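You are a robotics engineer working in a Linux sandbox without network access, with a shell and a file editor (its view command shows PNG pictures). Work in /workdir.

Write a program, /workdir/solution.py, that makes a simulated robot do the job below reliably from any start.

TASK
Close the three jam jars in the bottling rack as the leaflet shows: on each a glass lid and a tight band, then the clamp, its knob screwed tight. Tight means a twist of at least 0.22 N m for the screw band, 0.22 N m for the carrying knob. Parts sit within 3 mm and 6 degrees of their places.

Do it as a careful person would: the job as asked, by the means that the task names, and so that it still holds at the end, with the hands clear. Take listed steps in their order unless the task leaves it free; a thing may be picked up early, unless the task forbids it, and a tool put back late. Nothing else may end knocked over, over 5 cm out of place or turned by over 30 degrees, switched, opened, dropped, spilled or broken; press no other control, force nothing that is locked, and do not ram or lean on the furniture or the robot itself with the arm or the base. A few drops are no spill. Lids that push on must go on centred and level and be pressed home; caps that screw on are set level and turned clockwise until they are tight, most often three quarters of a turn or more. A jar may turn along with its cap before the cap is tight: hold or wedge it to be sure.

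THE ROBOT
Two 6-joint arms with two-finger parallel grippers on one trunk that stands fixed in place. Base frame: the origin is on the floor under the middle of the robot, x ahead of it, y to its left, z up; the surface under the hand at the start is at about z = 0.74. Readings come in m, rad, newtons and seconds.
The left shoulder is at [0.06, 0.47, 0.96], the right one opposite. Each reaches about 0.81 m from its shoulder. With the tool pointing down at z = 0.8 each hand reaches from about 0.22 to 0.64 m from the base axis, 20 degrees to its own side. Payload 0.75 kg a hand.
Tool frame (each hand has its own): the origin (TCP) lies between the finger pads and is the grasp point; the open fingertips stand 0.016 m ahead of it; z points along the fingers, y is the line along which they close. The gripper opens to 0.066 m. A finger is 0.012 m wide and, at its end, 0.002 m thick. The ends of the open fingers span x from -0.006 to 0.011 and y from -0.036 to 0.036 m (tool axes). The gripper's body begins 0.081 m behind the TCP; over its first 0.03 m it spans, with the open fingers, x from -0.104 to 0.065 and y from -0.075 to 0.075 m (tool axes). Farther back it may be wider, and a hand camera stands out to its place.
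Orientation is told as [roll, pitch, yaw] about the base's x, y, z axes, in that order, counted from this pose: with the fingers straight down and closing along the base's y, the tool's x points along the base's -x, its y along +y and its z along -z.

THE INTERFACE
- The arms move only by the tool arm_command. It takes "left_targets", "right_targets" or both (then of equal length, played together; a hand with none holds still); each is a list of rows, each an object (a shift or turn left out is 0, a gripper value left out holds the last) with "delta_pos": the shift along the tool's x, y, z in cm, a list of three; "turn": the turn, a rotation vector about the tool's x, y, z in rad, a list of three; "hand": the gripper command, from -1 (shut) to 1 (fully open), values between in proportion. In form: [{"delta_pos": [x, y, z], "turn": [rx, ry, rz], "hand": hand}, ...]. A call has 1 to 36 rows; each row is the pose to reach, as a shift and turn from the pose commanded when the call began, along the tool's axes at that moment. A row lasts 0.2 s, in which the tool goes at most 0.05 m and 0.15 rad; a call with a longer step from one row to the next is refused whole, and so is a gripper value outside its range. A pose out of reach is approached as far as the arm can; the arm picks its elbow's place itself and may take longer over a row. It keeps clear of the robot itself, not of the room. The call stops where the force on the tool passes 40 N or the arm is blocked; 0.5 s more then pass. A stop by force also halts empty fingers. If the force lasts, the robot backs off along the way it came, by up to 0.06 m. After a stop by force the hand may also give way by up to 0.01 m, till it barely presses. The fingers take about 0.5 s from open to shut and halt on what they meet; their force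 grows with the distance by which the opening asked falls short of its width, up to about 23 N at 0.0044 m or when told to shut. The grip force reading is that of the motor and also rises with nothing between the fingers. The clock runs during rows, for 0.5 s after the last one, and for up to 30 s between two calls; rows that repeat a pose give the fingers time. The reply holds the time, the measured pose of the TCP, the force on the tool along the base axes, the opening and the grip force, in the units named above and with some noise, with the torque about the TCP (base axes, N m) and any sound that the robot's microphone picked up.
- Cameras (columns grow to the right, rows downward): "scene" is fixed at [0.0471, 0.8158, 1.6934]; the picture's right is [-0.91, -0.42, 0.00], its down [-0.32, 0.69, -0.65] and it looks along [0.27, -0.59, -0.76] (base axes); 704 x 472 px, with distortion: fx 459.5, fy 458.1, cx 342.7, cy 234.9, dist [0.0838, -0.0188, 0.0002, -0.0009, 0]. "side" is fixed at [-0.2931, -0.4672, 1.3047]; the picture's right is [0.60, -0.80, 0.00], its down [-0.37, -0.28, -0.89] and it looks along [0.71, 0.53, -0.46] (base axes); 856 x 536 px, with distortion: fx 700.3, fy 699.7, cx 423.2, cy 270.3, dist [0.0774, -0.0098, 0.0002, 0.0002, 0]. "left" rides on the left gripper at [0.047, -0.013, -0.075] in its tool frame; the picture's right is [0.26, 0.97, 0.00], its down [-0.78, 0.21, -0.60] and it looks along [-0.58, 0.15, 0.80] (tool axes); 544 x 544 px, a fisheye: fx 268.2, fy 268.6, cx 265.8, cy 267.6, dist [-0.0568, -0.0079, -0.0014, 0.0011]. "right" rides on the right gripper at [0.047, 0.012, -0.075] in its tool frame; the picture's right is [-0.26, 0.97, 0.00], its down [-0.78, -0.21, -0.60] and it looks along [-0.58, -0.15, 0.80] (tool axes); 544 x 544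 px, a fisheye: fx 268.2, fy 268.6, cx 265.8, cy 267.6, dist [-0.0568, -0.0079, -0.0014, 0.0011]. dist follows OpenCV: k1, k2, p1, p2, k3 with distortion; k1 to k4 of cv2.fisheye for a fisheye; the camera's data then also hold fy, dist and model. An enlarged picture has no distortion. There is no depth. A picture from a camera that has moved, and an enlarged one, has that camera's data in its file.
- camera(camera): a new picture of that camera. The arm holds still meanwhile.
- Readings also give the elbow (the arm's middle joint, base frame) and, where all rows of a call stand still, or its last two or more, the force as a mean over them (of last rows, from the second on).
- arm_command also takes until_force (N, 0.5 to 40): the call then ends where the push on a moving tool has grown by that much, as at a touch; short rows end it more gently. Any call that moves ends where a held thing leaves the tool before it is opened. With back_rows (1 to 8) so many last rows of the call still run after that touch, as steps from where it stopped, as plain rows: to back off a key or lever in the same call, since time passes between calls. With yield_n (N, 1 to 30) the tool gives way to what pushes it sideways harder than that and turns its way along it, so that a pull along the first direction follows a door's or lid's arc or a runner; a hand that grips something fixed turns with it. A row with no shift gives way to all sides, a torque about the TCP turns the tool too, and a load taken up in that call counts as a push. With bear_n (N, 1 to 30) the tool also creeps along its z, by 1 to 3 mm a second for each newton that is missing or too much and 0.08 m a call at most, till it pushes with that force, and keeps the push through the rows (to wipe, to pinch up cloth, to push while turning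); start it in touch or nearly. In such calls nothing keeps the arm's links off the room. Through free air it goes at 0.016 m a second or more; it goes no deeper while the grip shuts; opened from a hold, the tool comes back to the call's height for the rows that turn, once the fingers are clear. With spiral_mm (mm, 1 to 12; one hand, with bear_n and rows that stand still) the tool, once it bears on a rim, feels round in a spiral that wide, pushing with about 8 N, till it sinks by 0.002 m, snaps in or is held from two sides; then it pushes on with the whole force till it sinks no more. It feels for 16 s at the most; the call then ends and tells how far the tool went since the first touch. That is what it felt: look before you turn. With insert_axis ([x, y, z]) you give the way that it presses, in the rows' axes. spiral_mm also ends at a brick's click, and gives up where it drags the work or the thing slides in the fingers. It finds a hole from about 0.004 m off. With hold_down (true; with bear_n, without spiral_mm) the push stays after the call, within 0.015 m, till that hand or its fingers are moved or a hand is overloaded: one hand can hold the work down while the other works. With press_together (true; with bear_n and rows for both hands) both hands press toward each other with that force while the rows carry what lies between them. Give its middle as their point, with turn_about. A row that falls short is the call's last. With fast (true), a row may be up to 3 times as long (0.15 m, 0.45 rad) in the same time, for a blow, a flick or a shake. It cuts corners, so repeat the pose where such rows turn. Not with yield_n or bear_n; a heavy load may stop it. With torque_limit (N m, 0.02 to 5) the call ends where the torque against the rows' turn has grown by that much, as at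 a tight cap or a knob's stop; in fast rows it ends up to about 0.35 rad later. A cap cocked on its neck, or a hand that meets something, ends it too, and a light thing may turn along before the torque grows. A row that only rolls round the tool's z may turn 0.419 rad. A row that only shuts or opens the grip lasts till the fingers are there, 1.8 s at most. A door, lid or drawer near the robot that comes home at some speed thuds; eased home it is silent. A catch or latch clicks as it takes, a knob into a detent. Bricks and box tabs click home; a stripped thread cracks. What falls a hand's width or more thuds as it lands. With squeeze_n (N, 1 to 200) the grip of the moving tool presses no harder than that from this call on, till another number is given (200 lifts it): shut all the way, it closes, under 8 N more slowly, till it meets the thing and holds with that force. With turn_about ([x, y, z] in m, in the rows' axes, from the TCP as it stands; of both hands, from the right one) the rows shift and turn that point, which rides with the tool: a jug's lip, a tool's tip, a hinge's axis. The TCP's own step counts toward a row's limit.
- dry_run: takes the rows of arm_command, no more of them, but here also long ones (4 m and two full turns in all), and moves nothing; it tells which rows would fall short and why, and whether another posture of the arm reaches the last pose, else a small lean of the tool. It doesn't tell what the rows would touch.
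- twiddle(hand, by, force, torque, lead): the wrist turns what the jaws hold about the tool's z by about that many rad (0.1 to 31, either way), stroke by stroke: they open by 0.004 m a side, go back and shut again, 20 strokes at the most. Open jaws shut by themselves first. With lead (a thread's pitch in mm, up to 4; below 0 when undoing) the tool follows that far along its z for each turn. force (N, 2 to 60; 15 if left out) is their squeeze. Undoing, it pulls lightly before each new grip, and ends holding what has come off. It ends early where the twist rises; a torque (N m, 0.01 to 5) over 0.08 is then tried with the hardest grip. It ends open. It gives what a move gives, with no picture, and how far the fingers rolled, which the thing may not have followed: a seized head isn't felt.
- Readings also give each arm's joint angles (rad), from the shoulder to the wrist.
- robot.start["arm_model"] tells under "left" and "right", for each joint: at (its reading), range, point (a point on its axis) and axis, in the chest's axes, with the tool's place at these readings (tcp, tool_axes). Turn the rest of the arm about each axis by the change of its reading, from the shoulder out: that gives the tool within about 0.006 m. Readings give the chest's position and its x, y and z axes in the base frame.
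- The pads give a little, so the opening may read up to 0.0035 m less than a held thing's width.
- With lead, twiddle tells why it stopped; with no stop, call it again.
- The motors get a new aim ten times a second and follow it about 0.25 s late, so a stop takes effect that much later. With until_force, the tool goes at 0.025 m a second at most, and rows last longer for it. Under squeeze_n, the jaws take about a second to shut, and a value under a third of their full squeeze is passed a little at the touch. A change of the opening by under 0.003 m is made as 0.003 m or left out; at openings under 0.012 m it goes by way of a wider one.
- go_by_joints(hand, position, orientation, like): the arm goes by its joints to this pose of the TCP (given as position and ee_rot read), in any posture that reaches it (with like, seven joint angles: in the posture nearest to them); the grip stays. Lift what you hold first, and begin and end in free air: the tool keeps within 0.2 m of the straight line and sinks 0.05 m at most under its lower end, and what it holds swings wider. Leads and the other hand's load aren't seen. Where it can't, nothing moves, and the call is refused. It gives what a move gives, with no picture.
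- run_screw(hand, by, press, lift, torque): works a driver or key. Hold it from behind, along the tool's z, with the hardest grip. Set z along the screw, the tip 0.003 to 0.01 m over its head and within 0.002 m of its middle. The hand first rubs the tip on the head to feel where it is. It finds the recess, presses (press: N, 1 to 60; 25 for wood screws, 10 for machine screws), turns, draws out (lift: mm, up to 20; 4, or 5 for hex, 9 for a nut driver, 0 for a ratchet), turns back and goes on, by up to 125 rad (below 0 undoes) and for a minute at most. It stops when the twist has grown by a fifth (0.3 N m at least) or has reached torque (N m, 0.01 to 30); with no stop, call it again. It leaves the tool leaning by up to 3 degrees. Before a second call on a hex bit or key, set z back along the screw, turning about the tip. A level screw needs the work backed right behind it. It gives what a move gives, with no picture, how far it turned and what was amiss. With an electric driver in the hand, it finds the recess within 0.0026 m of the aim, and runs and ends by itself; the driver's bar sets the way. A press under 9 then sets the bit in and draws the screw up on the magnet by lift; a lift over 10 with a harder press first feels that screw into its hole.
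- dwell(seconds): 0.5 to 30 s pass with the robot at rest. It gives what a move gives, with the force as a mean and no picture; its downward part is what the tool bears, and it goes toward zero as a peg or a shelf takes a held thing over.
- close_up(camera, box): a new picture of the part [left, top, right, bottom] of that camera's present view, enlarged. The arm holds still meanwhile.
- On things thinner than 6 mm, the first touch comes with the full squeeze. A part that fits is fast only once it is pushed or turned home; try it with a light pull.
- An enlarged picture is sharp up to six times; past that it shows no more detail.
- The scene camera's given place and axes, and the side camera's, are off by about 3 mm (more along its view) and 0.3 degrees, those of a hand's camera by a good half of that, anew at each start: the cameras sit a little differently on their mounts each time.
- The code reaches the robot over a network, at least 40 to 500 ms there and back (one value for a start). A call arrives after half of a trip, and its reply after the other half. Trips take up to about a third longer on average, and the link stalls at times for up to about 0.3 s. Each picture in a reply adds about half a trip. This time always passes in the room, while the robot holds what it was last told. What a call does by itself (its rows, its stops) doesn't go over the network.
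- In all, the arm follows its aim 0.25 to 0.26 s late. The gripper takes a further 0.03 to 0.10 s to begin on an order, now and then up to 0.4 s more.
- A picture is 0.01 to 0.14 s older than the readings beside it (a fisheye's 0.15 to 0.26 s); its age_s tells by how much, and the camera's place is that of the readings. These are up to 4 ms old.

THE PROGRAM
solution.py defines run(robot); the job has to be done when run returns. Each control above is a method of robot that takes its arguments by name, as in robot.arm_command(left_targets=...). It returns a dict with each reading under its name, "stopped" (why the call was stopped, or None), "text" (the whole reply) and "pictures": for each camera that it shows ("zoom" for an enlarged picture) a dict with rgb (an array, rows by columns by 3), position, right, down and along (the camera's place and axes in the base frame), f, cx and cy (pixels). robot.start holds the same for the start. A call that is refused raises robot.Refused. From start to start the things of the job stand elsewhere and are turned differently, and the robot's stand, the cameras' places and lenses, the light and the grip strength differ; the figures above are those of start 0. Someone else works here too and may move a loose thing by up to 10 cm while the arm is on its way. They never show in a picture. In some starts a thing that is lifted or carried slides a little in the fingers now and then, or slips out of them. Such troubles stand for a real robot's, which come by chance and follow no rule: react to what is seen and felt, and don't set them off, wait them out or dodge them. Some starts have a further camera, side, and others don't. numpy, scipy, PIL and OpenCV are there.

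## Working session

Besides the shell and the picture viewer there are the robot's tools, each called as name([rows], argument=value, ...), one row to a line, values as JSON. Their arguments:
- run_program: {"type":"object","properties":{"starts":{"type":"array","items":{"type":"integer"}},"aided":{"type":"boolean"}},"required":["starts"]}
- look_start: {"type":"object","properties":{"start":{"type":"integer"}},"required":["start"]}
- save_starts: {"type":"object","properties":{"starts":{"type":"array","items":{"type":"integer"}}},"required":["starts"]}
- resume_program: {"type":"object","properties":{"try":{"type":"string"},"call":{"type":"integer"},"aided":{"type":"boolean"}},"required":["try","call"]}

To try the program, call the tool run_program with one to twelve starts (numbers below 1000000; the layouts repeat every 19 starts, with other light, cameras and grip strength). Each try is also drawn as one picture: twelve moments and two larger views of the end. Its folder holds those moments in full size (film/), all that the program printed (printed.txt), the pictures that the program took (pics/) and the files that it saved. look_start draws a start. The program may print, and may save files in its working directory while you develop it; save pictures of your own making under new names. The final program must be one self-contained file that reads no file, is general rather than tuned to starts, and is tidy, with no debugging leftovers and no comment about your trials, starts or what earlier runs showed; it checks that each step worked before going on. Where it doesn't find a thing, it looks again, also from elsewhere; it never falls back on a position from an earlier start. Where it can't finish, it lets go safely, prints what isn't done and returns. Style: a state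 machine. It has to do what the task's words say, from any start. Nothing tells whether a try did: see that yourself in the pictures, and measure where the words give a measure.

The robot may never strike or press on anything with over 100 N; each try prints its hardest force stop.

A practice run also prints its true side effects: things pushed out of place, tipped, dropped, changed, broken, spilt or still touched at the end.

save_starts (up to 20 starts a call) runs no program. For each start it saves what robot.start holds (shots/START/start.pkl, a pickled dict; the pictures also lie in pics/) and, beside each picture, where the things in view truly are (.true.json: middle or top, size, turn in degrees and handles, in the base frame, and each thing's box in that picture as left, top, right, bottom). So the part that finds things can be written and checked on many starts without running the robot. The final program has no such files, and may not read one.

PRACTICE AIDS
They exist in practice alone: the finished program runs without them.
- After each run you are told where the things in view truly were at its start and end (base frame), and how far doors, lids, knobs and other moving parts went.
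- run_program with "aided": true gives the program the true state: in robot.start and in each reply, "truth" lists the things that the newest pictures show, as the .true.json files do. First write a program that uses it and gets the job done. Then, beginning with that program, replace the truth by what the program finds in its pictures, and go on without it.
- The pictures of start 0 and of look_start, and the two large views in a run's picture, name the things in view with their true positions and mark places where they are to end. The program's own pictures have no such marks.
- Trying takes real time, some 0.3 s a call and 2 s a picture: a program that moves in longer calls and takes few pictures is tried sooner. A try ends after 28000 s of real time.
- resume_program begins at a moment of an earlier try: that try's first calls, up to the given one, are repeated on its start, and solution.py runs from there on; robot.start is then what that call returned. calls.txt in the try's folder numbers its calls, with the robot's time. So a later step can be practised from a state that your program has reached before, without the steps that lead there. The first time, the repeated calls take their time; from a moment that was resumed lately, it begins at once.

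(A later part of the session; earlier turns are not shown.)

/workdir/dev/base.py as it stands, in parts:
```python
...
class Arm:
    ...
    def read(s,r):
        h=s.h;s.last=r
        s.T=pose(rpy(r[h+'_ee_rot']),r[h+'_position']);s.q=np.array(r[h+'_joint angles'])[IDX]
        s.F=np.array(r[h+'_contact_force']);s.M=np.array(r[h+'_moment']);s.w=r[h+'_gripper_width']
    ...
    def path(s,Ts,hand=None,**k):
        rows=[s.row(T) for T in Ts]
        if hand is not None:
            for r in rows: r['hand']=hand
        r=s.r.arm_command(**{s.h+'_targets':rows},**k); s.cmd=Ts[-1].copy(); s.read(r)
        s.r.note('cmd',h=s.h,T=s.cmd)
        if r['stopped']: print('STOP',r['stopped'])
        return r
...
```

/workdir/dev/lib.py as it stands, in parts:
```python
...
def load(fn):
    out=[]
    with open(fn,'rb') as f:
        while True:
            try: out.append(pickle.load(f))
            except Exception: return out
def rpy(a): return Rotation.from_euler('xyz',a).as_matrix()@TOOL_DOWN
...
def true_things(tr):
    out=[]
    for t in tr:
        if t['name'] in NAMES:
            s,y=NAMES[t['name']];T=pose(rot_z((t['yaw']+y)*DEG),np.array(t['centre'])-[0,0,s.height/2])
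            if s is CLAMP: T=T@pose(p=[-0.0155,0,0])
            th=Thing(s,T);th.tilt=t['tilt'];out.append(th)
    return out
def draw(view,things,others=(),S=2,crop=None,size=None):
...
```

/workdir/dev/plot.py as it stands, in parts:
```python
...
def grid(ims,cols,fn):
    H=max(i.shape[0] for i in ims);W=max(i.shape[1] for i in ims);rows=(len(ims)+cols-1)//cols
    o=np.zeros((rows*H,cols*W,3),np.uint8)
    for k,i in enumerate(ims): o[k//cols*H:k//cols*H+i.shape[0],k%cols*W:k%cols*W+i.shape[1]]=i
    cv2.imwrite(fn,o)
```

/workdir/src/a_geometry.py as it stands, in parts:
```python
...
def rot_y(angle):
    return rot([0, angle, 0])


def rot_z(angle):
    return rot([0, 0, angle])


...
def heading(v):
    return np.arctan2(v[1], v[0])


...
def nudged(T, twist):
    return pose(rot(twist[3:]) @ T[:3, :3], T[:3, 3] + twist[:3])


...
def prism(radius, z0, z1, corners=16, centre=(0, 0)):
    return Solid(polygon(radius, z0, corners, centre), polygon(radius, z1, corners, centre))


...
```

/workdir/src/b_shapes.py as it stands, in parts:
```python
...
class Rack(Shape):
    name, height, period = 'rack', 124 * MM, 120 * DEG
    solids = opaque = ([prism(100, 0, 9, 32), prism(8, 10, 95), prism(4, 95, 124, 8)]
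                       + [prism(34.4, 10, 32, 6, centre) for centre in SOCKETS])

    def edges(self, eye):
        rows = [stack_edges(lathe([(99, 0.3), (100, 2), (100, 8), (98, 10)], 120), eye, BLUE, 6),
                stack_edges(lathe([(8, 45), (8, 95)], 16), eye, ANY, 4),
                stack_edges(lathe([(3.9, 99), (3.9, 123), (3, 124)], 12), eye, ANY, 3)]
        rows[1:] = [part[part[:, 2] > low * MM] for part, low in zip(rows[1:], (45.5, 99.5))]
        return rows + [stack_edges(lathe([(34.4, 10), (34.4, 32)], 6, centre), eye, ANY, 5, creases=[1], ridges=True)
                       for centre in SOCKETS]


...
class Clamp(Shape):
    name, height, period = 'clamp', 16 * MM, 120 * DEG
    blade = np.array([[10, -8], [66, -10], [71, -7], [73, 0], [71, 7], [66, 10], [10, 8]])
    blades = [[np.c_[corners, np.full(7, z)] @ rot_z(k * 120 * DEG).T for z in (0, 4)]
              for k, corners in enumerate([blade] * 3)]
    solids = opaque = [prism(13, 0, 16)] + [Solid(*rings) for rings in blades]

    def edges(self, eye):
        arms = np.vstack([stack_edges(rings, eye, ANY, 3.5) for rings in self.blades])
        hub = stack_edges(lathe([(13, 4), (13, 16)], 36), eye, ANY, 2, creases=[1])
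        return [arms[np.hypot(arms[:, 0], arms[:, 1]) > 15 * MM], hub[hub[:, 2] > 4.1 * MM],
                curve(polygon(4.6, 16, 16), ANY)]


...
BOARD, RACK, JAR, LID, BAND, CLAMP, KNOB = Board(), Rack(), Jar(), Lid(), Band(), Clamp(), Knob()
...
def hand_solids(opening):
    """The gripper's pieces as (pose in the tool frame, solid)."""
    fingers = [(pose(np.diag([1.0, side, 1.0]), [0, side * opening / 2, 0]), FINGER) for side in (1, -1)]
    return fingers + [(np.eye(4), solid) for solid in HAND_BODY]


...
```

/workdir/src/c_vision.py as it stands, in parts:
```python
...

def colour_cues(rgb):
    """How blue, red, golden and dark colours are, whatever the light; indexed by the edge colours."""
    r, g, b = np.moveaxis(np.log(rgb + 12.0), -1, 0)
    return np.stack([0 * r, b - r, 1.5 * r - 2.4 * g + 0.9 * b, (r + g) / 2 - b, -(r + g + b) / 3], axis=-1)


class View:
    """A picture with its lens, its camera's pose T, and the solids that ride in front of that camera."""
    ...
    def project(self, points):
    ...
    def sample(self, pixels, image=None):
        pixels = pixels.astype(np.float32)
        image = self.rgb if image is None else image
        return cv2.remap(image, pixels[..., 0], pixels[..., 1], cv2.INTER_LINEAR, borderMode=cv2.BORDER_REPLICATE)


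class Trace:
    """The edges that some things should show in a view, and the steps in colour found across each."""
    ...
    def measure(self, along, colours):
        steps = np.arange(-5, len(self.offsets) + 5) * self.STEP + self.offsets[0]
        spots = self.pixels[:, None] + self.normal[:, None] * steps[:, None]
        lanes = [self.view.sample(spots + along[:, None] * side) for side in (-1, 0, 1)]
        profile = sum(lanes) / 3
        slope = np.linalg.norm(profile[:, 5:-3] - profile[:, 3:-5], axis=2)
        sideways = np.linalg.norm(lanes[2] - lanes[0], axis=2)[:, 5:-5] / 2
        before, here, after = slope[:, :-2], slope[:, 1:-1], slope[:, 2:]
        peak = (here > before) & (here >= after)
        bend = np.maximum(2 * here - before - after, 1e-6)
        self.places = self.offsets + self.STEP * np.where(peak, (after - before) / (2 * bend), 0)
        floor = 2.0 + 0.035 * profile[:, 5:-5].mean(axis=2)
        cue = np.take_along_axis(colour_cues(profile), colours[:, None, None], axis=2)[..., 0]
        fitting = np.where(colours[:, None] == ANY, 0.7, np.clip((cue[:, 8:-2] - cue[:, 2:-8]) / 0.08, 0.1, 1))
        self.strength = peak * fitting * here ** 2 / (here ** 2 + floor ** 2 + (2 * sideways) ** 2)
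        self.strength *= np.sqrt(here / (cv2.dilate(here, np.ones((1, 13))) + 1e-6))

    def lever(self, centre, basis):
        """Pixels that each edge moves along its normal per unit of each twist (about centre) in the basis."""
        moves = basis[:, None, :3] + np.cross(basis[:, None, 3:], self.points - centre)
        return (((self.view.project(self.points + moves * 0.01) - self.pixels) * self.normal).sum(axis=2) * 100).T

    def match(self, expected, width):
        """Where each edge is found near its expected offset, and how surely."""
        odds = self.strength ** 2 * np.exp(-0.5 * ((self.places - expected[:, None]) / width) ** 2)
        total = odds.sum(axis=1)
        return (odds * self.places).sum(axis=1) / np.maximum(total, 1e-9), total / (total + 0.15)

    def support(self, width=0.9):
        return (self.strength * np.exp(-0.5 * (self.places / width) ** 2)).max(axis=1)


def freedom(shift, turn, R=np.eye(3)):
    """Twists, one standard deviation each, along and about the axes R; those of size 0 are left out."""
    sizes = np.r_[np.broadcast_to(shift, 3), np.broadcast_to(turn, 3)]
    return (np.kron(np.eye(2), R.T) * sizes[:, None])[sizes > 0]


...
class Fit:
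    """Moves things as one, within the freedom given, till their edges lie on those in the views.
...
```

View /workdir/tmp/a.png

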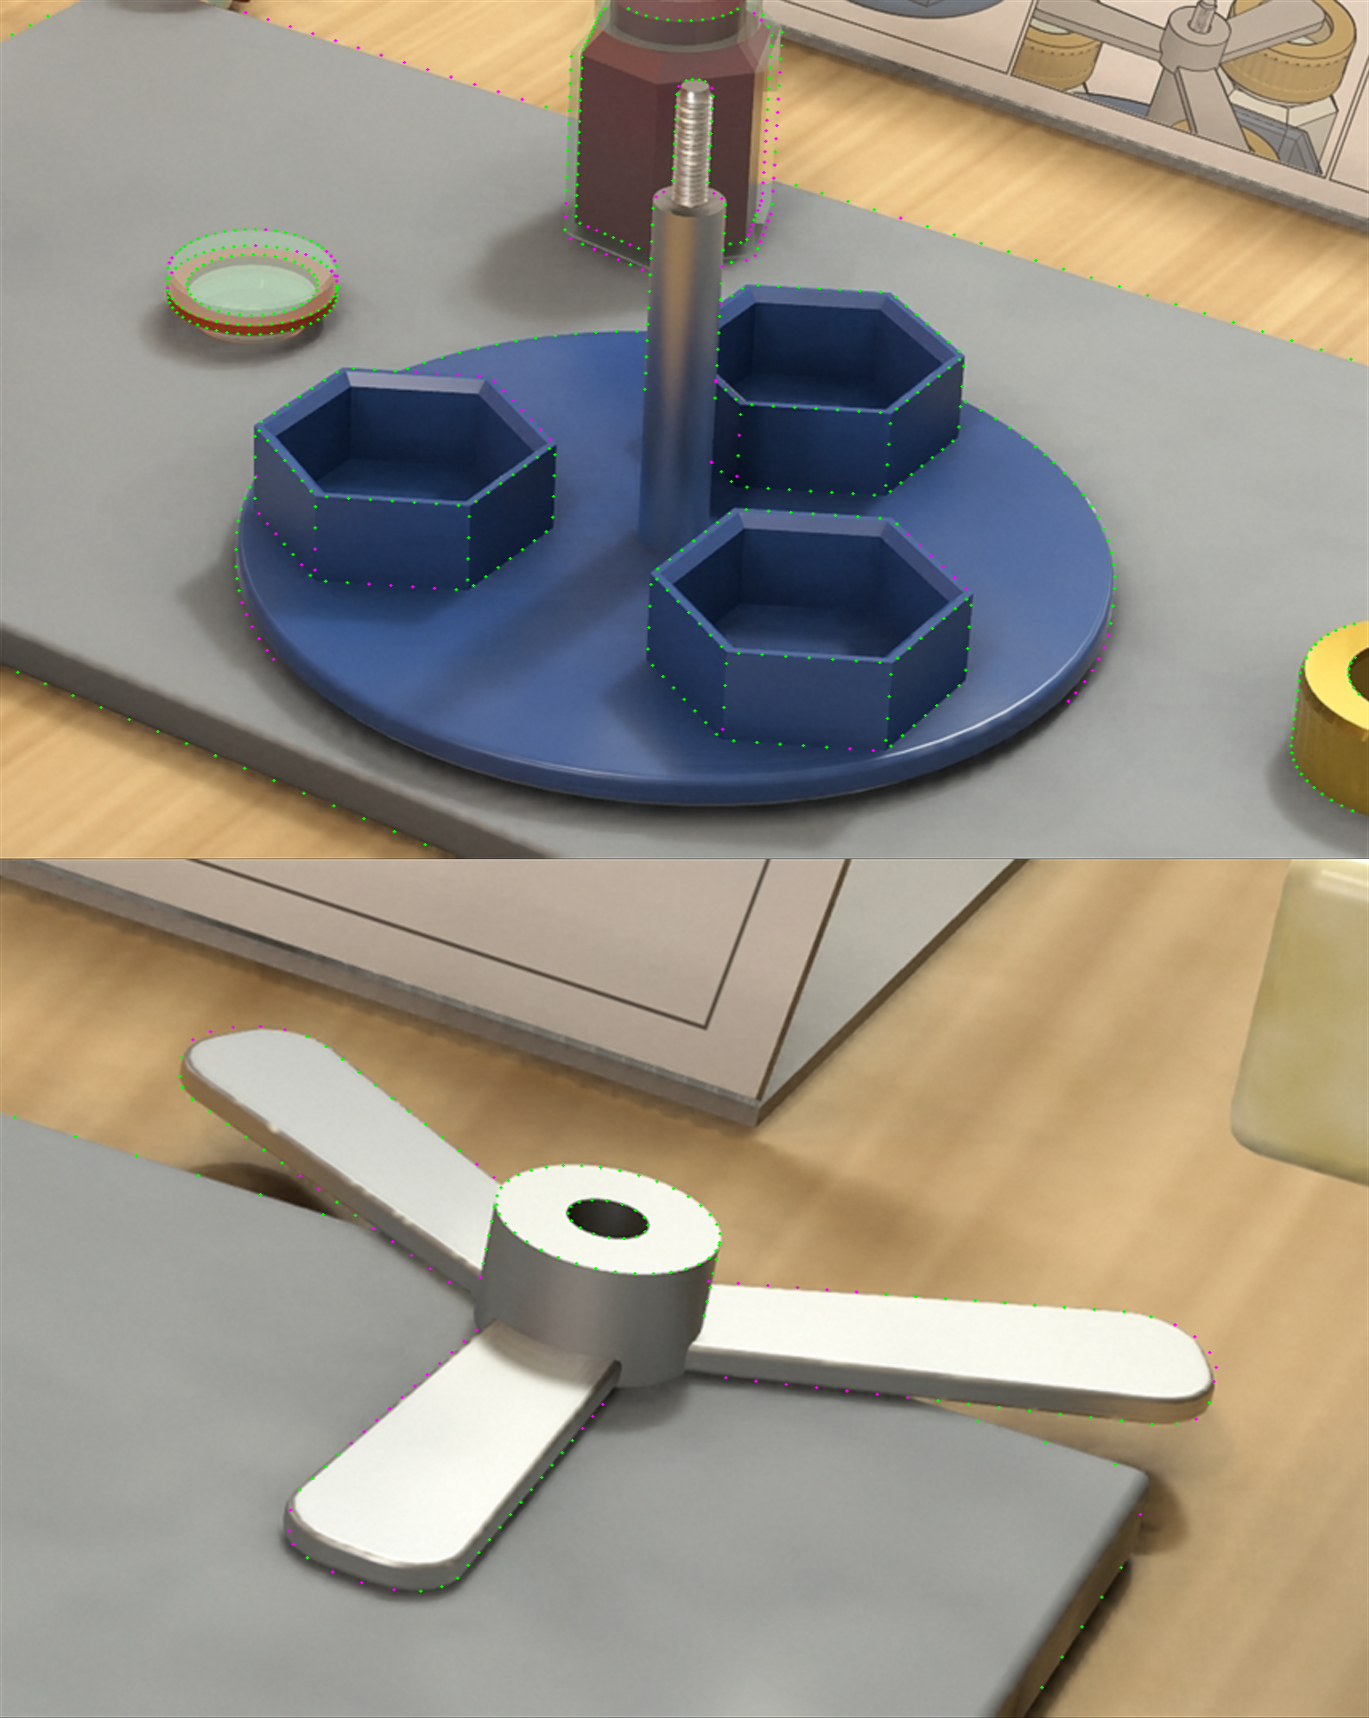

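```bash
cd /workdir; cat > src/d_kinematics.py <<'EOF'


# ---------------------------------------------------------------- the arm's kinematics

class Chain:
    """Waist, shoulder, elbow, forearm roll, wrist pitch and wrist roll of one arm."""

    def __init__(self, start, side):
        model = start['arm_model'][side]
        points = np.array(model['point'])
        self.shoulder = points[1] @ np.array(start['chest axes']) + start['chest position']
        upper = points[3] - points[1]
        self.upper, self.fore = np.linalg.norm(upper), np.linalg.norm(points[5] - points[3])
        self.hand = np.linalg.norm(model['tcp'] - points[5])
        self.crook = np.arctan2(upper @ np.cross(model['axis'][1], UP), upper[2]) - model['at'][1]
        self.limits = np.delete(model['range'], 2, axis=0)

    def frames(self, q):
        """The tool's pose, and each joint's axis and a point on it."""
        waist = rot_z(q[0])
        elbow = self.shoulder + waist @ rot_y(q[1] + self.crook)[:, 2] * self.upper
        forearm = waist @ rot_y(q[1] + q[2]) @ rot_z(q[3])
        wrist = elbow + forearm[:, 2] * self.fore
        R = forearm @ rot_y(q[4]) @ rot_z(q[5])
        axes = np.array([UP, waist[:, 1], waist[:, 1], forearm[:, 2], forearm[:, 1], R[:, 2]])
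        points = np.array([self.shoulder, self.shoulder, elbow, wrist, wrist, wrist])
        return pose(R, wrist + R[:, 2] * self.hand), axes, points

    def pose(self, q):
        return self.frames(q)[0]

    def jacobian(self, q):
        T, axes, points = self.frames(q)
        return np.vstack([np.cross(axes, T[:3, 3] - points).T, axes.T])

    def joints(self, T):
        """The joint angles for a pose; out of reach, those of the stretched arm."""
        wrist = T[:3, 3] - T[:3, 2] * self.hand - self.shoulder
        cosine = (wrist @ wrist - self.upper ** 2 - self.fore ** 2) / (2 * self.upper * self.fore)
        bend = np.arccos(np.clip(cosine, -1, 1))
        rise = (np.arctan2(np.hypot(*wrist[:2]), wrist[2])
                - np.arctan2(self.fore * np.sin(bend), self.upper + self.fore * np.cos(bend)))
        W = (rot_z(heading(wrist)) @ rot_y(rise + bend)).T @ T[:3, :3]
        return np.array([heading(wrist), rise - self.crook, bend + self.crook, np.arctan2(W[1, 2], W[0, 2]),
                         np.arccos(np.clip(W[2, 2], -1, 1)), np.arctan2(W[2, 1], -W[2, 0])])

    def slack(self, T):
        """How far, in rad, a pose is from the joints' limits, the stretched arm and the straight wrist."""
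        q = self.joints(T)
        return min((q - self.limits[:, 0]).min() - 0.12, (self.limits[:, 1] - q).min() - 0.12,
                   q[2] - self.crook - 0.25, q[4] - 0.2, 2.2 - abs(q[3]))
EOF
cat > t.py <<'EOF'
import sys,json; sys.path.insert(0,'dev')
from lib import *
st=pickle.load(open('shots/8/start.pkl','rb'))
D=pickle.load(open('tmp/cal.pkl','rb'))
for h in ('left','right'):
    K=Chain(st,h);print(K.joints(pose(rpy(st[h+'_ee_rot']),st[h+'_position'])),st[h+'_joint angles'])
    for mode in range(4):
        A=[];b=[];W=[]
        for d in D:
            if d['h']!=h: continue
            X=inv(d['T'])@d['read'];q=K.joints(d['T']);J=K.jacobian(q);T,ax,pt=K.frames(q)
            coms=[(pt[1]+pt[2])/2,(pt[2]+pt[3])/2,pt[3]+T[:3,2]*0.09-T[:3,0]*0.015];ms=[0.8,0.75,0.7]
            tau=np.array([sum(m*np.cross(c-pt[j],[0,0,-9.8])@ax[j] for m,c in list(zip(ms,coms))[max(0,min(j-1,2)):]) for j in range(6)])
            e=K.joints(d['cmd'])-q
            F=[J*0.03,np.kron(np.eye(2),T[:3,:3])*np.r_[[0.002]*3,[0.004]*3]]
            if mode>=1: F+=[J*tau*[0,.01,.02,.05,.05,.2]]
            if mode>=2: F+=[J*np.tanh(tau/0.03)*[0,0,0,.01,.01,.01]]
            if mode>=3: F+=[J*np.tanh((e+[0,.008,0,.005,0,0])/0.003)*0.005]
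            A.append(np.hstack(F));b.append(gap(d['T'],d['true']@inv(X)));s=np.r_[[6*MM]*3,[2.5*DEG]*3];W.append(np.linalg.inv(np.linalg.inv(d['info']/s/s[:,None])+np.diag([.0003]*3+[.001]*3)**2))
        H=np.eye(A[0].shape[1])+sum(a.T@w@a for a,w in zip(A,W));x=np.linalg.solve(H,sum(a.T@w@y for a,w,y in zip(A,W,b)))
        r=np.array([y-a@x for a,y in zip(A,b)])
        print(h,mode,'chi',np.mean([e@w@e for e,w in zip(r,W)]).round(1),r[:,:3].std(0)/MM,r[:,3:].std(0)/DEG)
        if mode in(1,3): print(x.reshape(-1,6).round(2))
EOF
python3 t.py
```

```text
[-0.907  0.304  1.361 -0.002  1.49  -0.905] [0.908, 0.304, 0.0, 1.361, 0.002, 1.491, 0.906]
left 0 chi 14.1 [1.27  1.483 2.272] [0.34  0.219 0.145]
left 1 chi 12.1 [1.116 1.545 2.272] [0.365 0.205 0.137]
[[ 0.7   0.63 -0.2  -1.25  1.31 -0.18]
 [ 0.35  1.75 -0.4   0.27  0.19 -0.02]
 [ 0.   -0.1  -0.15 -0.1   0.08 -0.45]]
left 2 chi 12.1 [1.126 1.535 2.28 ] [0.364 0.203 0.136]
left 3 chi 11.8 [1.116 1.552 2.295] [0.366 0.206 0.135]
[[ 0.7   0.59  0.07 -1.24  1.3  -0.18]
 [ 0.37  1.71 -0.39  0.31  0.18 -0.02]
 [ 0.   -0.07 -0.28 -0.13  0.16 -0.69]
 [ 0.    0.    0.    0.02 -0.05  0.22]
 [-0.01 -0.1  -0.1  -0.03  0.03 -0.1 ]]
[0.897 0.248 1.267 0.001 1.636 0.895] [0.897, 0.248, 0.0, 1.267, 0.002, 1.637, 0.894]
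right 0 chi 3.9 [0.834 0.693 0.74 ] [0.116 0.127 0.064]
right 1 chi 3.2 [0.828 0.671 0.655] [0.11  0.149 0.068]
[[ 0.11 -0.23  0.25 -0.15 -0.56  0.56]
 [-0.95  0.34  0.33  0.39 -1.45  0.07]
 [ 0.    0.07  0.03 -0.11  0.02 -0.06]]
right 2 chi 3.1 [0.82  0.681 0.653] [0.108 0.15  0.068]
right 3 chi 2.9 [0.787 0.684 0.648] [0.107 0.151 0.07 ]
[[ 0.11 -0.22  0.18 -0.16 -0.55  0.56]
 [-0.95  0.31  0.27  0.38 -1.49  0.07]
 [ 0.    0.06  0.06 -0.11  0.04  0.03]
 [ 0.    0.    0.   -0.01 -0.09 -0.08]
 [ 0.04  0.06  0.02  0.04 -0.08  0.08]]
```

```bash
cd /workdir; python3 - <<'EOF'
import re
p='src/b_shapes.py';s=open(p).read()
s=s.replace("prism(100, 0, 9, 32), prism(8, 10, 95)","prism(99, 0, 9, 32), prism(8, 10, 95)")
s=s.replace("np.array([[10, -8], [66, -10], [71, -7], [73, 0], [71, 7], [66, 10], [10, 8]])","np.array([[10, -7.5], [66, -9.5], [70.5, -7], [72.5, 0], [70.5, 7], [66, 9.5], [10, 7.5]])")
open(p,'w').write(s)
p='src/c_vision.py';s=open(p).read()
s=s.replace("""        lanes = [self.view.sample(spots + along[:, None] * side) for side in (-1, 0, 1)]
        profile = sum(lanes) / 3
        slope = np.linalg.norm(profile[:, 5:-3] - profile[:, 3:-5], axis=2)
""","""        lanes = [self.view.sample(spots + along[:, None] * side) for side in (-1, 0, 1)]
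        profile = sum(lanes) / 3
        level = profile.mean(axis=2, keepdims=True)
        toned = (profile + 12) * ((level + 12) / (level.mean(axis=1, keepdims=True) + 12)) ** (np.array(SHADE)[colours, None, None] - 1)
        slope = np.linalg.norm(toned[:, 5:-3] - toned[:, 3:-5], axis=2)
""").replace("def colour_cues","SHADE=[1,1,1,1,1]\ndef colour_cues")
open(p,'w').write(s)
EOF
cat > t.py <<'EOF'
import sys,json; sys.path.insert(0,'dev')
from lib import *
import lib
st=pickle.load(open('shots/8/start.pkl','rb'))
D=pickle.load(open('tmp/cal.pkl','rb'))
th=true_things(load('runs/004_start8/log.pkl')[0][2]['truth'])
marks=[t for t in th if t.shape in (RACK,BOARD)];oth=[t for t in th if t not in marks]
for shade in (1,0.4,0.15,0):
  lib.SHADE[1]=shade
  for h in ('left','right'):
    K=Chain(st,h);E=[d for d in D if d['h']==h]
    for it in range(3):
        A=[];b=[];W=[]
        for d in E:
            X=inv(d['T'])@d['read'];q=K.joints(d['T']);J=K.jacobian(q);T=d['T']
            F=[J*0.03,np.kron(np.eye(2),T[:3,:3])*np.r_[[0.002]*3,[0.004]*3]]
            A.append(np.hstack(F));b.append(gap(d['T'],d['true']@inv(X)));s=np.r_[[6*MM]*3,[2.5*DEG]*3];W.append(np.linalg.inv(np.linalg.inv(d['info']/s/s[:,None])+np.diag([.0003]*3+[.001]*3)**2))
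        H=np.eye(A[0].shape[1])+sum(a.T@w@a for a,w in zip(A,W));x=np.linalg.solve(H,sum(a.T@w@y for a,w,y in zip(A,W,b)))
        r=np.array([y-a@x for a,y in zip(A,b)])
        if it==2: break
        res={}
        for d,a in zip(E,A):
            v=View(d['pic']);X=inv(d['T'])@d['read'];v.riders=[(inv(X)@a,s) for a,s in hand_solids(0.066)]
            v.T=nudged(d['T'],a@x)@X
            tr=Trace(v,marks,oth,4);m,w=tr.match(np.zeros(len(tr.points)),1.2)
            rr=np.hypot(tr.points[:,0]-.495,tr.points[:,1]);z=tr.points[:,2]
            for n,sel in dict(btop=(rr>.105)&(z>.746),bbot=(rr>.105)&(z<.746),ptop=(abs(rr-.0995)<.002)&(z>.757),pbot=(abs(rr-.0995)<.002)&(z<.757),stop=(rr<.097)&(abs(z-.784)<.0005),sbot=(rr<.097)&(z<.763),post=z>.79).items():
                res.setdefault(n,[]).append(np.c_[m[sel],w[sel]])
            f=Fit([v],marks,freedom(6*MM,2.5*DEG),d['T'][:3,3],oth,(1.5,1,0.8));d['true']=inv(f.move)@v.T;d['info']=f.information
    print(shade,h,'chi',np.mean([e@w@e for e,w in zip(r,W)]).round(1),r[:,:3].std(0)/MM,r[:,3:].std(0)/DEG,x.round(2))
    o=''
    for n,a in res.items():
        a=np.vstack(a);mu=np.average(a[:,0],weights=a[:,1]);o+=' %s %.2f±%.2f(%.2f)'%(n,mu,np.sqrt(np.average((a[:,0]-mu)**2,weights=a[:,1])),a[:,1].mean())
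    print('    ',o)
EOF
python3 t.py
```

```text
1 left chi 12.1 [1.168 1.218 1.708] [0.294 0.19  0.131] [ 0.69  0.2  -0.32 -1.25  1.26 -0.19  0.1   1.77  0.4   0.2   0.58 -0.02]
      btop -0.13±0.52(0.76) bbot -0.07±0.76(0.80) ptop 0.25±0.63(0.79) pbot 0.38±0.50(0.80) stop 0.26±0.80(0.52) sbot -0.17±0.69(0.53) post 0.11±0.70(0.48)
1 right chi 3.7 [0.812 0.679 0.581] [0.112 0.116 0.062] [ 0.1  -0.01  0.17 -0.13 -0.43  0.54 -0.83  0.39  0.4   0.5  -1.97  0.07]
      btop -0.04±0.35(0.80) bbot 0.29±0.37(0.83) ptop 0.01±0.42(0.81) pbot 0.40±0.38(0.83) stop 0.12±0.63(0.58) sbot -0.07±0.51(0.60) post 0.17±0.62(0.51)
0.4 left chi 12.7 [1.203 1.607 1.741] [0.37  0.272 0.114] [ 0.7   0.2  -0.32 -1.25  1.25 -0.16  0.04  1.86  0.59  0.25  0.5  -0.02]
      btop -0.13±0.51(0.74) bbot -0.22±0.70(0.76) ptop 0.40±0.62(0.74) pbot 0.55±0.54(0.76) stop 0.25±0.81(0.52) sbot -0.17±0.71(0.53) post 0.13±0.69(0.47)
0.4 right chi 2.9 [0.788 0.787 0.528] [0.15  0.135 0.067] [ 0.09 -0.01  0.18 -0.13 -0.44  0.55 -0.79  0.27  0.56  0.28 -2.15  0.07]
      btop -0.09±0.34(0.78) bbot 0.11±0.39(0.78) ptop 0.14±0.36(0.77) pbot 0.51±0.36(0.79) stop 0.11±0.63(0.58) sbot -0.08±0.50(0.60) post 0.20±0.59(0.51)
0.15 left chi 15.6 [1.196 1.762 1.794] [0.371 0.308 0.116] [ 0.69  0.21 -0.32 -1.26  1.25 -0.15  0.07  1.93  0.75  0.2   0.11 -0.02]
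      btop -0.16±0.56(0.72) bbot -0.41±0.64(0.73) ptop 0.49±0.66(0.71) pbot 0.72±0.67(0.71) stop 0.27±0.81(0.51) sbot -0.13±0.71(0.53) post 0.14±0.71(0.47)
0.15 right chi 3.8 [0.762 1.042 1.044] [0.208 0.18  0.094] [ 0.1  -0.02  0.19 -0.13 -0.44  0.55 -0.8   0.19  0.71  0.22 -2.27  0.07]
      btop -0.13±0.37(0.76) bbot -0.17±0.31(0.75) ptop 0.26±0.39(0.75) pbot 0.61±0.45(0.76) stop 0.10±0.63(0.58) sbot -0.08±0.50(0.60) post 0.22±0.58(0.52)
0 left chi 16.7 [1.225 1.831 1.89 ] [0.389 0.324 0.123] [ 0.69  0.21 -0.32 -1.26  1.25 -0.15  0.04  1.95  0.77  0.16  0.08 -0.02]
      btop -0.16±0.58(0.72) bbot -0.44±0.64(0.73) ptop 0.54±0.69(0.71) pbot 0.75±0.71(0.71) stop 0.27±0.82(0.51) sbot -0.11±0.72(0.53) post 0.14±0.71(0.47)
0 right chi 4.3 [0.79  1.143 1.171] [0.223 0.195 0.105] [ 0.1  -0.02  0.19 -0.13 -0.45  0.55 -0.8   0.17  0.75  0.2  -2.32  0.07]
      btop -0.14±0.40(0.76) bbot -0.24±0.30(0.75) ptop 0.31±0.41(0.75) pbot 0.64±0.49(0.75) stop 0.10±0.63(0.58) sbot -0.07±0.51(0.60) post 0.23±0.58(0.51)
```

```bash
cd /workdir; cat > t.py <<'EOF'
import sys,json; sys.path.insert(0,'dev')
from lib import *
import lib
st=pickle.load(open('shots/8/start.pkl','rb'))
D=pickle.load(open('tmp/cal.pkl','rb'))
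th=true_things(load('runs/004_start8/log.pkl')[0][2]['truth'])
marks=[t for t in th if t.shape not in (CLAMP,)];oth=[t for t in th if t not in marks]
lib.SHADE[1]=0.5
for h in ('left','right'):
    K=Chain(st,h);E=[d for d in D if d['h']==h]
    for it in range(4):
        A=[];b=[];W=[]
        for d in E:
            X=inv(d['T'])@d['read'];q=K.joints(d['T']);J=K.jacobian(q);T=d['T']
            F=[J*0.03,np.kron(np.eye(2),T[:3,:3])*np.r_[[0.002]*3,[0.004]*3]]
            A.append(np.hstack(F));b.append(gap(d['T'],d['true']@inv(X)));s=np.r_[[6*MM]*3,[2.5*DEG]*3];W.append(np.linalg.inv(np.linalg.inv(d['info']/s/s[:,None])+np.diag([.0003]*3+[.001]*3)**2))
        ww=np.ones(len(A))
        for k in range(5):
            H=np.eye(A[0].shape[1])+sum(a.T@w@a*u for a,w,u in zip(A,W,ww));x=np.linalg.solve(H,sum(a.T@w@y*u for a,w,y,u in zip(A,W,b,ww)))
            r=np.array([y-a@x for a,y in zip(A,b)]);chi=np.array([e@w@e for e,w in zip(r,W)]);ww=1/(1+chi/5)
        if it==3: break
        for d,a in zip(E,A):
            v=View(d['pic']);X=inv(d['T'])@d['read'];v.riders=[(inv(X)@a,s) for a,s in hand_solids(0.066)]
            v.T=nudged(d['T'],a@x)@X
            f=Fit([v],marks,freedom(6*MM,2.5*DEG),d['T'][:3,3],oth,(1.5,1,0.8));d['true']=inv(f.move)@v.T;d['info']=f.information;d['v']=v;d['q']=f.quality
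    print(h,'chi',chi.round(0),r[:,:3].std(0)/MM,r[:,3:].std(0)/DEG,x.round(2),[round(d['q'],2).item() for d in E])
    if h=='left':
        o=np.argsort(-chi)[:2]
        for i in o: print(r[i,:3]/MM,r[i,3:]/DEG)
        grid([draw(E[i]['v'],th,S=1.6)[:620] for i in o],2,'tmp/a.png')
pickle.dump([{k:v for k,v in d.items() if k!='v'} for d in D],open('tmp/cal2.pkl','wb'))
EOF
python3 t.py
```

```text
left chi [ 6. 21. 22. 12. 44.  9.  9.  9.  3. 20. 10. 30. 17. 18. 14. 11. 21. 12. 27. 18. 18.  3. 32.  8. 10.  2.] [0.52  1.062 0.768] [0.13  0.092 0.063] [ 0.72  0.36 -0.51 -1.31  1.4  -0.1  -0.1   1.85  0.06  0.14  0.24 -0.01] [0.4, 0.43, 0.48, 0.42, 0.46, 0.41, 0.49, 0.51, 0.41, 0.41, 0.45, 0.43, 0.44, 0.42, 0.42, 0.46, 0.45, 0.45, 0.45, 0.42, 0.44, 0.49, 0.41, 0.43, 0.43, 0.5]
[ 1.749 -2.098  1.141] [0.133 0.141 0.022]
[-0.105  1.947 -1.139] [-0.133 -0.116  0.006]
right chi [12.  4.  4.  1.  4.  4.  3.  4.  6.  3.  1.  3.  2.  8.  0.  2.  4.  9. 10.  0.  2.  2.  7.  4.  2.  3.] [0.521 0.562 0.433] [0.079 0.076 0.052] [ 0.09 -0.    0.16 -0.12 -0.41  0.57 -1.01  0.25  0.46  0.19 -1.86  0.08] [0.45, 0.55, 0.49, 0.55, 0.61, 0.53, 0.44, 0.47, 0.59, 0.47, 0.44, 0.52, 0.48, 0.49, 0.53, 0.47, 0.5, 0.53, 0.5, 0.47, 0.44, 0.51, 0.49, 0.49, 0.48, 0.54]
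```

View /workdir/tmp/a.png

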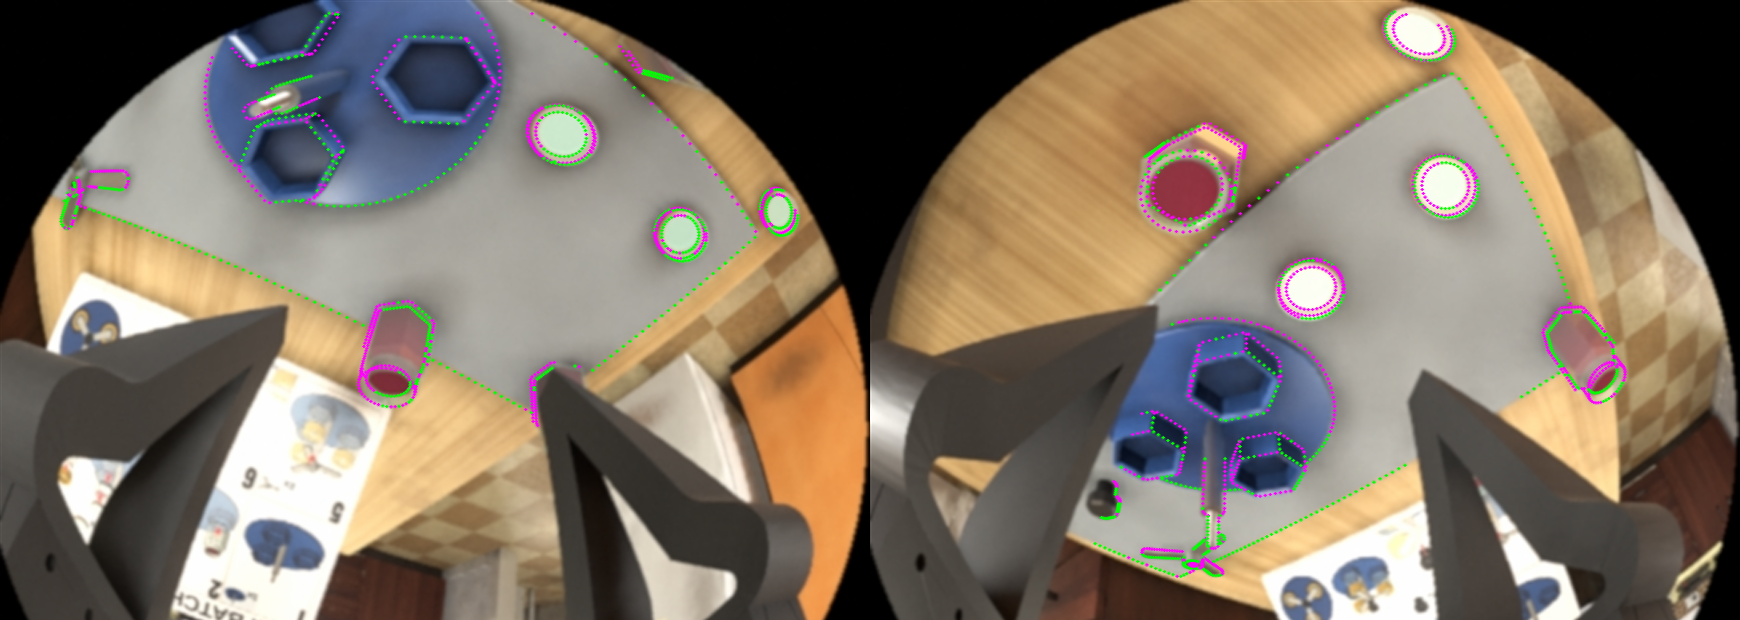

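```bash
cd /workdir; cat > t.py <<'EOF'
import sys,json,copy; sys.path.insert(0,'dev')
from lib import *
import lib
st=pickle.load(open('shots/8/start.pkl','rb'))
D=pickle.load(open('tmp/cal2.pkl','rb'))
th=true_things(load('runs/004_start8/log.pkl')[0][2]['truth'])
lib.SHADE[1]=0.5
S=np.array([3,0.5,3,3,0.01,0.003])
def lens(v,p,x):
    x=x*S;v.focal=np.array([p['f']+x[0],p['fy']+x[0]+x[1]]);v.centre=np.array([p['cx']+x[2],p['cy']+x[3]]);v.dist=p['dist']+[x[4],x[5],0,0]
for use in ((RACK,BOARD),(RACK,BOARD,JAR,LID,BAND,KNOB)):
 marks=[t for t in th if t.shape in use];oth=[t for t in th if t not in marks]
 for h in ('left','right'):
    K=Chain(st,h);E=[d for d in D if d['h']==h];n=len(E)
    x=np.zeros(18+6*n)
    for i,d in enumerate(E):
        X=d['X']=inv(d['T'])@d['read'];v=d['v']=View(d['pic']);v.riders=[(inv(X)@a,s) for a,s in hand_solids(0.066)]
        J=K.jacobian(K.joints(d['T']));A=np.zeros((6,len(x)));A[:,:12]=np.hstack([J*0.03,np.kron(np.eye(2),d['T'][:3,:3])*np.r_[[0.002]*3,[0.004]*3]]);A[:,18+6*i:24+6*i]=np.diag([.001]*3+[.004]*3);d['A']=A
    w=np.array([1e3]*3+[300]*3)
    A=np.vstack([d['A'][:,:12]*w[:,None] for d in E]);x[:12]=np.linalg.solve(A.T@A+np.eye(12),A.T@np.concatenate([gap(d['T'],d['true']@inv(d['X']))*w for d in E]))
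    for width in (2,1.5,1.2,1,0.8,0.8):
        H=np.eye(len(x));g=-x.copy();Q=[]
        for d in E:
            v=d['v'];v.T=nudged(d['T'],d['A']@x)@d['X'];lens(v,d['pic'],x[12:18])
            tr=Trace(v,marks,oth,5);m,w=tr.match(np.zeros(len(tr.points)),width);Q.append(tr.support().mean())
            J=tr.lever(d['T'][:3,3],np.eye(6)*0.01)*100@d['A']
            for k in range(6):
                lens(v,d['pic'],x[12:18]+np.eye(6)[k]);J[:,12+k]=((v.project(tr.points)-tr.pixels)*tr.normal).sum(1)
            H+=J.T*w@J/1.5;g+=J.T@(w*m)/1.5
        x+=np.linalg.solve(H,g)
    print(h,np.mean(Q).round(3),'joints deg',x[:6]*0.03/DEG,'mount',x[6:9]*2,x[9:12]*.004/DEG,'\n lens',x[12:18]*S,'sd',np.sqrt(np.diag(np.linalg.inv(H)))[12:18]*S,'\n res',x[18:].reshape(-1,6).std(0)*([1]*3+[.004/DEG]*3))
EOF
python3 t.py
```

```text
left 0.217 joints deg [ 2.026  2.074 -1.635 -3.268  2.796  0.262] mount [-2.504  0.998  0.174] [ 0.431 -0.125  0.005] 
 lens [-4.242  0.454 -1.805  0.369  0.011 -0.001] sd [0.54  0.257 0.661 0.683 0.003 0.002] 
 res [1.358 1.477 1.048 0.433 0.303 0.248]
right 0.137 joints deg [ 0.334  0.095  0.714 -0.158 -1.091  2.164] mount [-4.312  0.06   2.369] [ 0.73  -0.505  0.038] 
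 lens [-0.322 -0.96   2.388 -3.629 -0.004  0.001] sd [0.635 0.303 0.603 0.714 0.003 0.002] 
 res [0.78  0.739 1.159 0.245 0.186 0.186]
left 0.158 joints deg [ 1.656 -0.119  0.368 -2.56   1.355  0.179] mount [ 1.263 -0.416 -3.561] [-0.784  0.032  0.003] 
 lens [-2.296  0.09   0.487 -0.412  0.004  0.001] sd [0.272 0.142 0.311 0.41  0.002 0.001] 
 res [1.641 2.163 2.526 0.52  0.373 0.413]
right 0.201 joints deg [ 0.603  0.432  0.054 -0.672 -0.966  1.15 ] mount [-2.579  1.223  1.482] [-0.108 -0.09   0.02 ] 
 lens [ 2.491  0.584 -0.882  2.528 -0.006  0.003] sd [0.339 0.167 0.313 0.414 0.002 0.001] 
 res [1.414 3.079 2.33  0.516 0.432 0.514]
```

```bash
cd /workdir; sed -i 's/J=tr.lever/J=-tr.lever/' t.py; cp t.py dev/bundle.py; python3 t.py
```

```text
left 0.528 joints deg [ 1.261  0.501 -0.677 -2.172  2.186 -0.204] mount [ 1.394  3.748 -1.001] [ 0.025 -0.004 -0.004] 
 lens [ 0.666  0.189  0.558  0.39   0.006 -0.004] sd [0.397 0.19  0.404 0.491 0.002 0.001] 
 res [0.608 0.868 0.728 0.122 0.086 0.107]
right 0.571 joints deg [ 0.218 -0.114  0.505 -0.271 -0.925  0.901] mount [-1.236  0.673  0.467] [-0.131 -0.439  0.016] 
 lens [ 0.288 -0.108  0.843 -0.311  0.    -0.   ] sd [0.385 0.184 0.361 0.443 0.002 0.001] 
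 res [0.451 0.347 0.371 0.083 0.064 0.059]
left 0.444 joints deg [ 1.266  0.754 -0.944 -2.233  2.394 -0.187] mount [-0.442  3.63   0.645] [ 0.068  0.164 -0.003] 
 lens [-0.555 -0.335  0.164 -0.73  -0.002  0.001] sd [0.181 0.09  0.189 0.242 0.001 0.001] 
 res [0.407 0.916 0.875 0.107 0.078 0.072]
right 0.504 joints deg [ 0.218 -0.002  0.351 -0.26  -0.823  1.028] mount [-1.948  0.537  0.64 ] [-0.007 -0.321  0.018] 
 lens [-0.226 -0.094  0.165 -0.462  0.001 -0.001] sd [0.233 0.116 0.206 0.27  0.001 0.001] 
 res [0.361 0.55  0.368 0.073 0.066 0.047]
```

```bash
cd /workdir; cat > t.py <<'EOF'
import sys,json,copy; sys.path.insert(0,'dev')
from lib import *
import lib
st=pickle.load(open('shots/8/start.pkl','rb'))
D=pickle.load(open('tmp/cal2.pkl','rb'))
th=true_things(load('runs/004_start8/log.pkl')[0][2]['truth'])
lib.SHADE[1]=0.5
marks=[t for t in th if t.shape in (RACK,BOARD)];oth=[t for t in th if t not in marks]
def feats(K,d):
    q=K.joints(d['T']);J=K.jacobian(q);T,ax,pt=K.frames(q)
    coms=[(pt[1]+pt[2])/2,(pt[2]+pt[3])/2,pt[3]+T[:3,2]*0.09-T[:3,0]*0.015];ms=[0.8,0.75,0.7]
    tau=np.array([sum(m*np.cross(c-pt[j],[0,0,-9.8])@ax[j] for m,c in list(zip(ms,coms))[max(0,min(j-1,2)):]) for j in range(6)])
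    e=K.joints(d['cmd'])-q
    B=np.eye(6);B[:3,3:]=np.cross(np.eye(3),T[:3,3]-K.shoulder).T
    return dict(joint=J*0.03,mount=np.kron(np.eye(2),T[:3,:3])*np.r_[[0.002]*3,[0.004]*3],base=B*np.r_[[0.004]*3,[0.01]*3],grav=J*tau*[0,.01,.02,.05,.05,.2],back=J*np.tanh((e+[0,.008,0,.005,0,0])/0.003)*0.005,gain=J*(q-[-.8 if d['h']=='left' else .8,.4,1.1,0,1.4,0])*0.02)
ims=[]
for h in ('left','right'):
  for extra in ([],['base'],['grav'],['back'],['gain'],['base','grav','back','gain']):
    K=Chain(st,h);E=[d for d in D if d['h']==h];n=len(E);names=['joint','mount']+extra;m0=6*len(names)
    x=np.zeros(m0+6*n)
    for i,d in enumerate(E):
        X=d['X']=inv(d['T'])@d['read'];v=d['v']=View(d['pic']);v.riders=[(inv(X)@a,s) for a,s in hand_solids(0.066)]
        F=feats(K,d);A=np.zeros((6,len(x)));A[:,:m0]=np.hstack([F[k] for k in names]);A[:,m0+6*i:m0+6+6*i]=np.diag([.0005]*3+[.002]*3);d['A']=A
    w=np.array([1e3]*3+[300]*3)
    A=np.vstack([d['A'][:,:12]*w[:,None] for d in E]);x[:12]=np.linalg.solve(A.T@A+np.eye(12),A.T@np.concatenate([gap(d['T'],d['true']@inv(d['X']))*w for d in E]))
    for width in (2,1.5,1.2,1,0.8):
        H=np.eye(len(x));g=-x.copy();Q=[]
        for d in E:
            v=d['v'];v.T=nudged(d['T'],d['A']@x)@d['X']
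            tr=Trace(v,marks,oth,5);m,w=tr.match(np.zeros(len(tr.points)),width);Q.append(tr.support().mean())
            J=-tr.lever(d['T'][:3,3],np.eye(6)*0.01)*100@d['A']
            H+=J.T*w@J/1.5;g+=J.T@(w*m)/1.5
        x+=np.linalg.solve(H,g)
    print(h,extra,np.mean(Q).round(3),'chi',(x@x).round(1),'res',x[m0:].reshape(-1,6).std(0)*([.5]*3+[.002/DEG]*3),x[m0-6:m0].round(1))
    if len(extra)>1: print(x[:m0].reshape(-1,6).round(1))
    if h=='left' and len(extra)>1: ims=[draw(E[i]['v'],th,S=1.6)[:620] for i in (4,22)]
grid(ims,2,'tmp/a.png')
EOF
python3 t.py; cp t.py dev/bundle.py
```

```text
left [] 0.52 chi 104.3 res [0.342 0.599 0.408 0.079 0.045 0.075] [ 0.3  1.8  0.3  0.3  0.1 -0. ]
left ['base'] 0.525 chi 41.6 res [0.254 0.225 0.184 0.054 0.045 0.057] [ 1.7  0.5 -0.6 -0.2 -0.1  0.1]
left ['grav'] 0.522 chi 82.4 res [0.313 0.557 0.229 0.079 0.053 0.06 ] [ 0.  -0.1 -0.1 -0.   0.1 -0.5]
left ['back'] 0.521 chi 99.8 res [0.335 0.585 0.34  0.083 0.054 0.076] [-0.1 -0.2 -0.1 -0.1  0.  -0.1]
left ['gain'] 0.522 chi 79.7 res [0.357 0.473 0.241 0.072 0.068 0.064] [-0.2 -0.1  0.2 -0.1  0.1 -0.1]
left ['base', 'grav', 'back', 'gain'] 0.526 chi 41.2 res [0.237 0.223 0.174 0.054 0.036 0.055] [ 0.3  0.1 -0.1 -0.1  0.   0.1]
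[[ 0.4 -0.2  0.7 -1.3  1.4 -0.3]
 [ 0.9  1.2  0.  -0.  -0.5 -0. ]
 [ 2.2  0.1 -0.8 -0.3 -0.3  0.1]
 [ 0.   0.  -0.2 -0.   0.1 -0.4]
 [-0.  -0.1 -0.1  0.  -0.1 -0.1]
 [ 0.3  0.1 -0.1 -0.1  0.   0.1]]
right [] 0.569 chi 34.3 res [0.257 0.195 0.247 0.054 0.023 0.042] [-0.7  0.2  0.4  0.3 -2.2  0.1]
right ['base'] 0.568 chi 22.2 res [0.238 0.167 0.146 0.029 0.023 0.037] [-0.4  0.  -0.3  0.2 -1.   0. ]
right ['grav'] 0.569 chi 27.7 res [0.249 0.165 0.219 0.039 0.026 0.043] [ 0.   0.1 -0.  -0.1  0.1 -0.1]
right ['back'] 0.569 chi 31.8 res [0.249 0.184 0.223 0.051 0.029 0.041] [-0.   0.1  0.   0.  -0.1  0.1]
right ['gain'] 0.569 chi 26.8 res [0.2   0.177 0.207 0.044 0.029 0.041] [0.1 0.2 0.1 0.2 0.  0.1]
right ['base', 'grav', 'back', 'gain'] 0.569 chi 16.1 res [0.137 0.148 0.132 0.021 0.026 0.032] [0.2 0.1 0.1 0.  0.1 0.1]
[[ 0.1 -0.2  0.3 -0.1 -0.4  0.6]
 [-0.9 -0.   0.3 -0.3 -1.6  0.1]
 [-0.1  0.2 -0.7  0.2 -0.9  0. ]
 [ 0.   0.1 -0.  -0.1  0.  -0.2]
 [-0.  -0.  -0.  -0.  -0.1 -0.1]
 [ 0.2  0.1  0.1  0.   0.1  0.1]]
```

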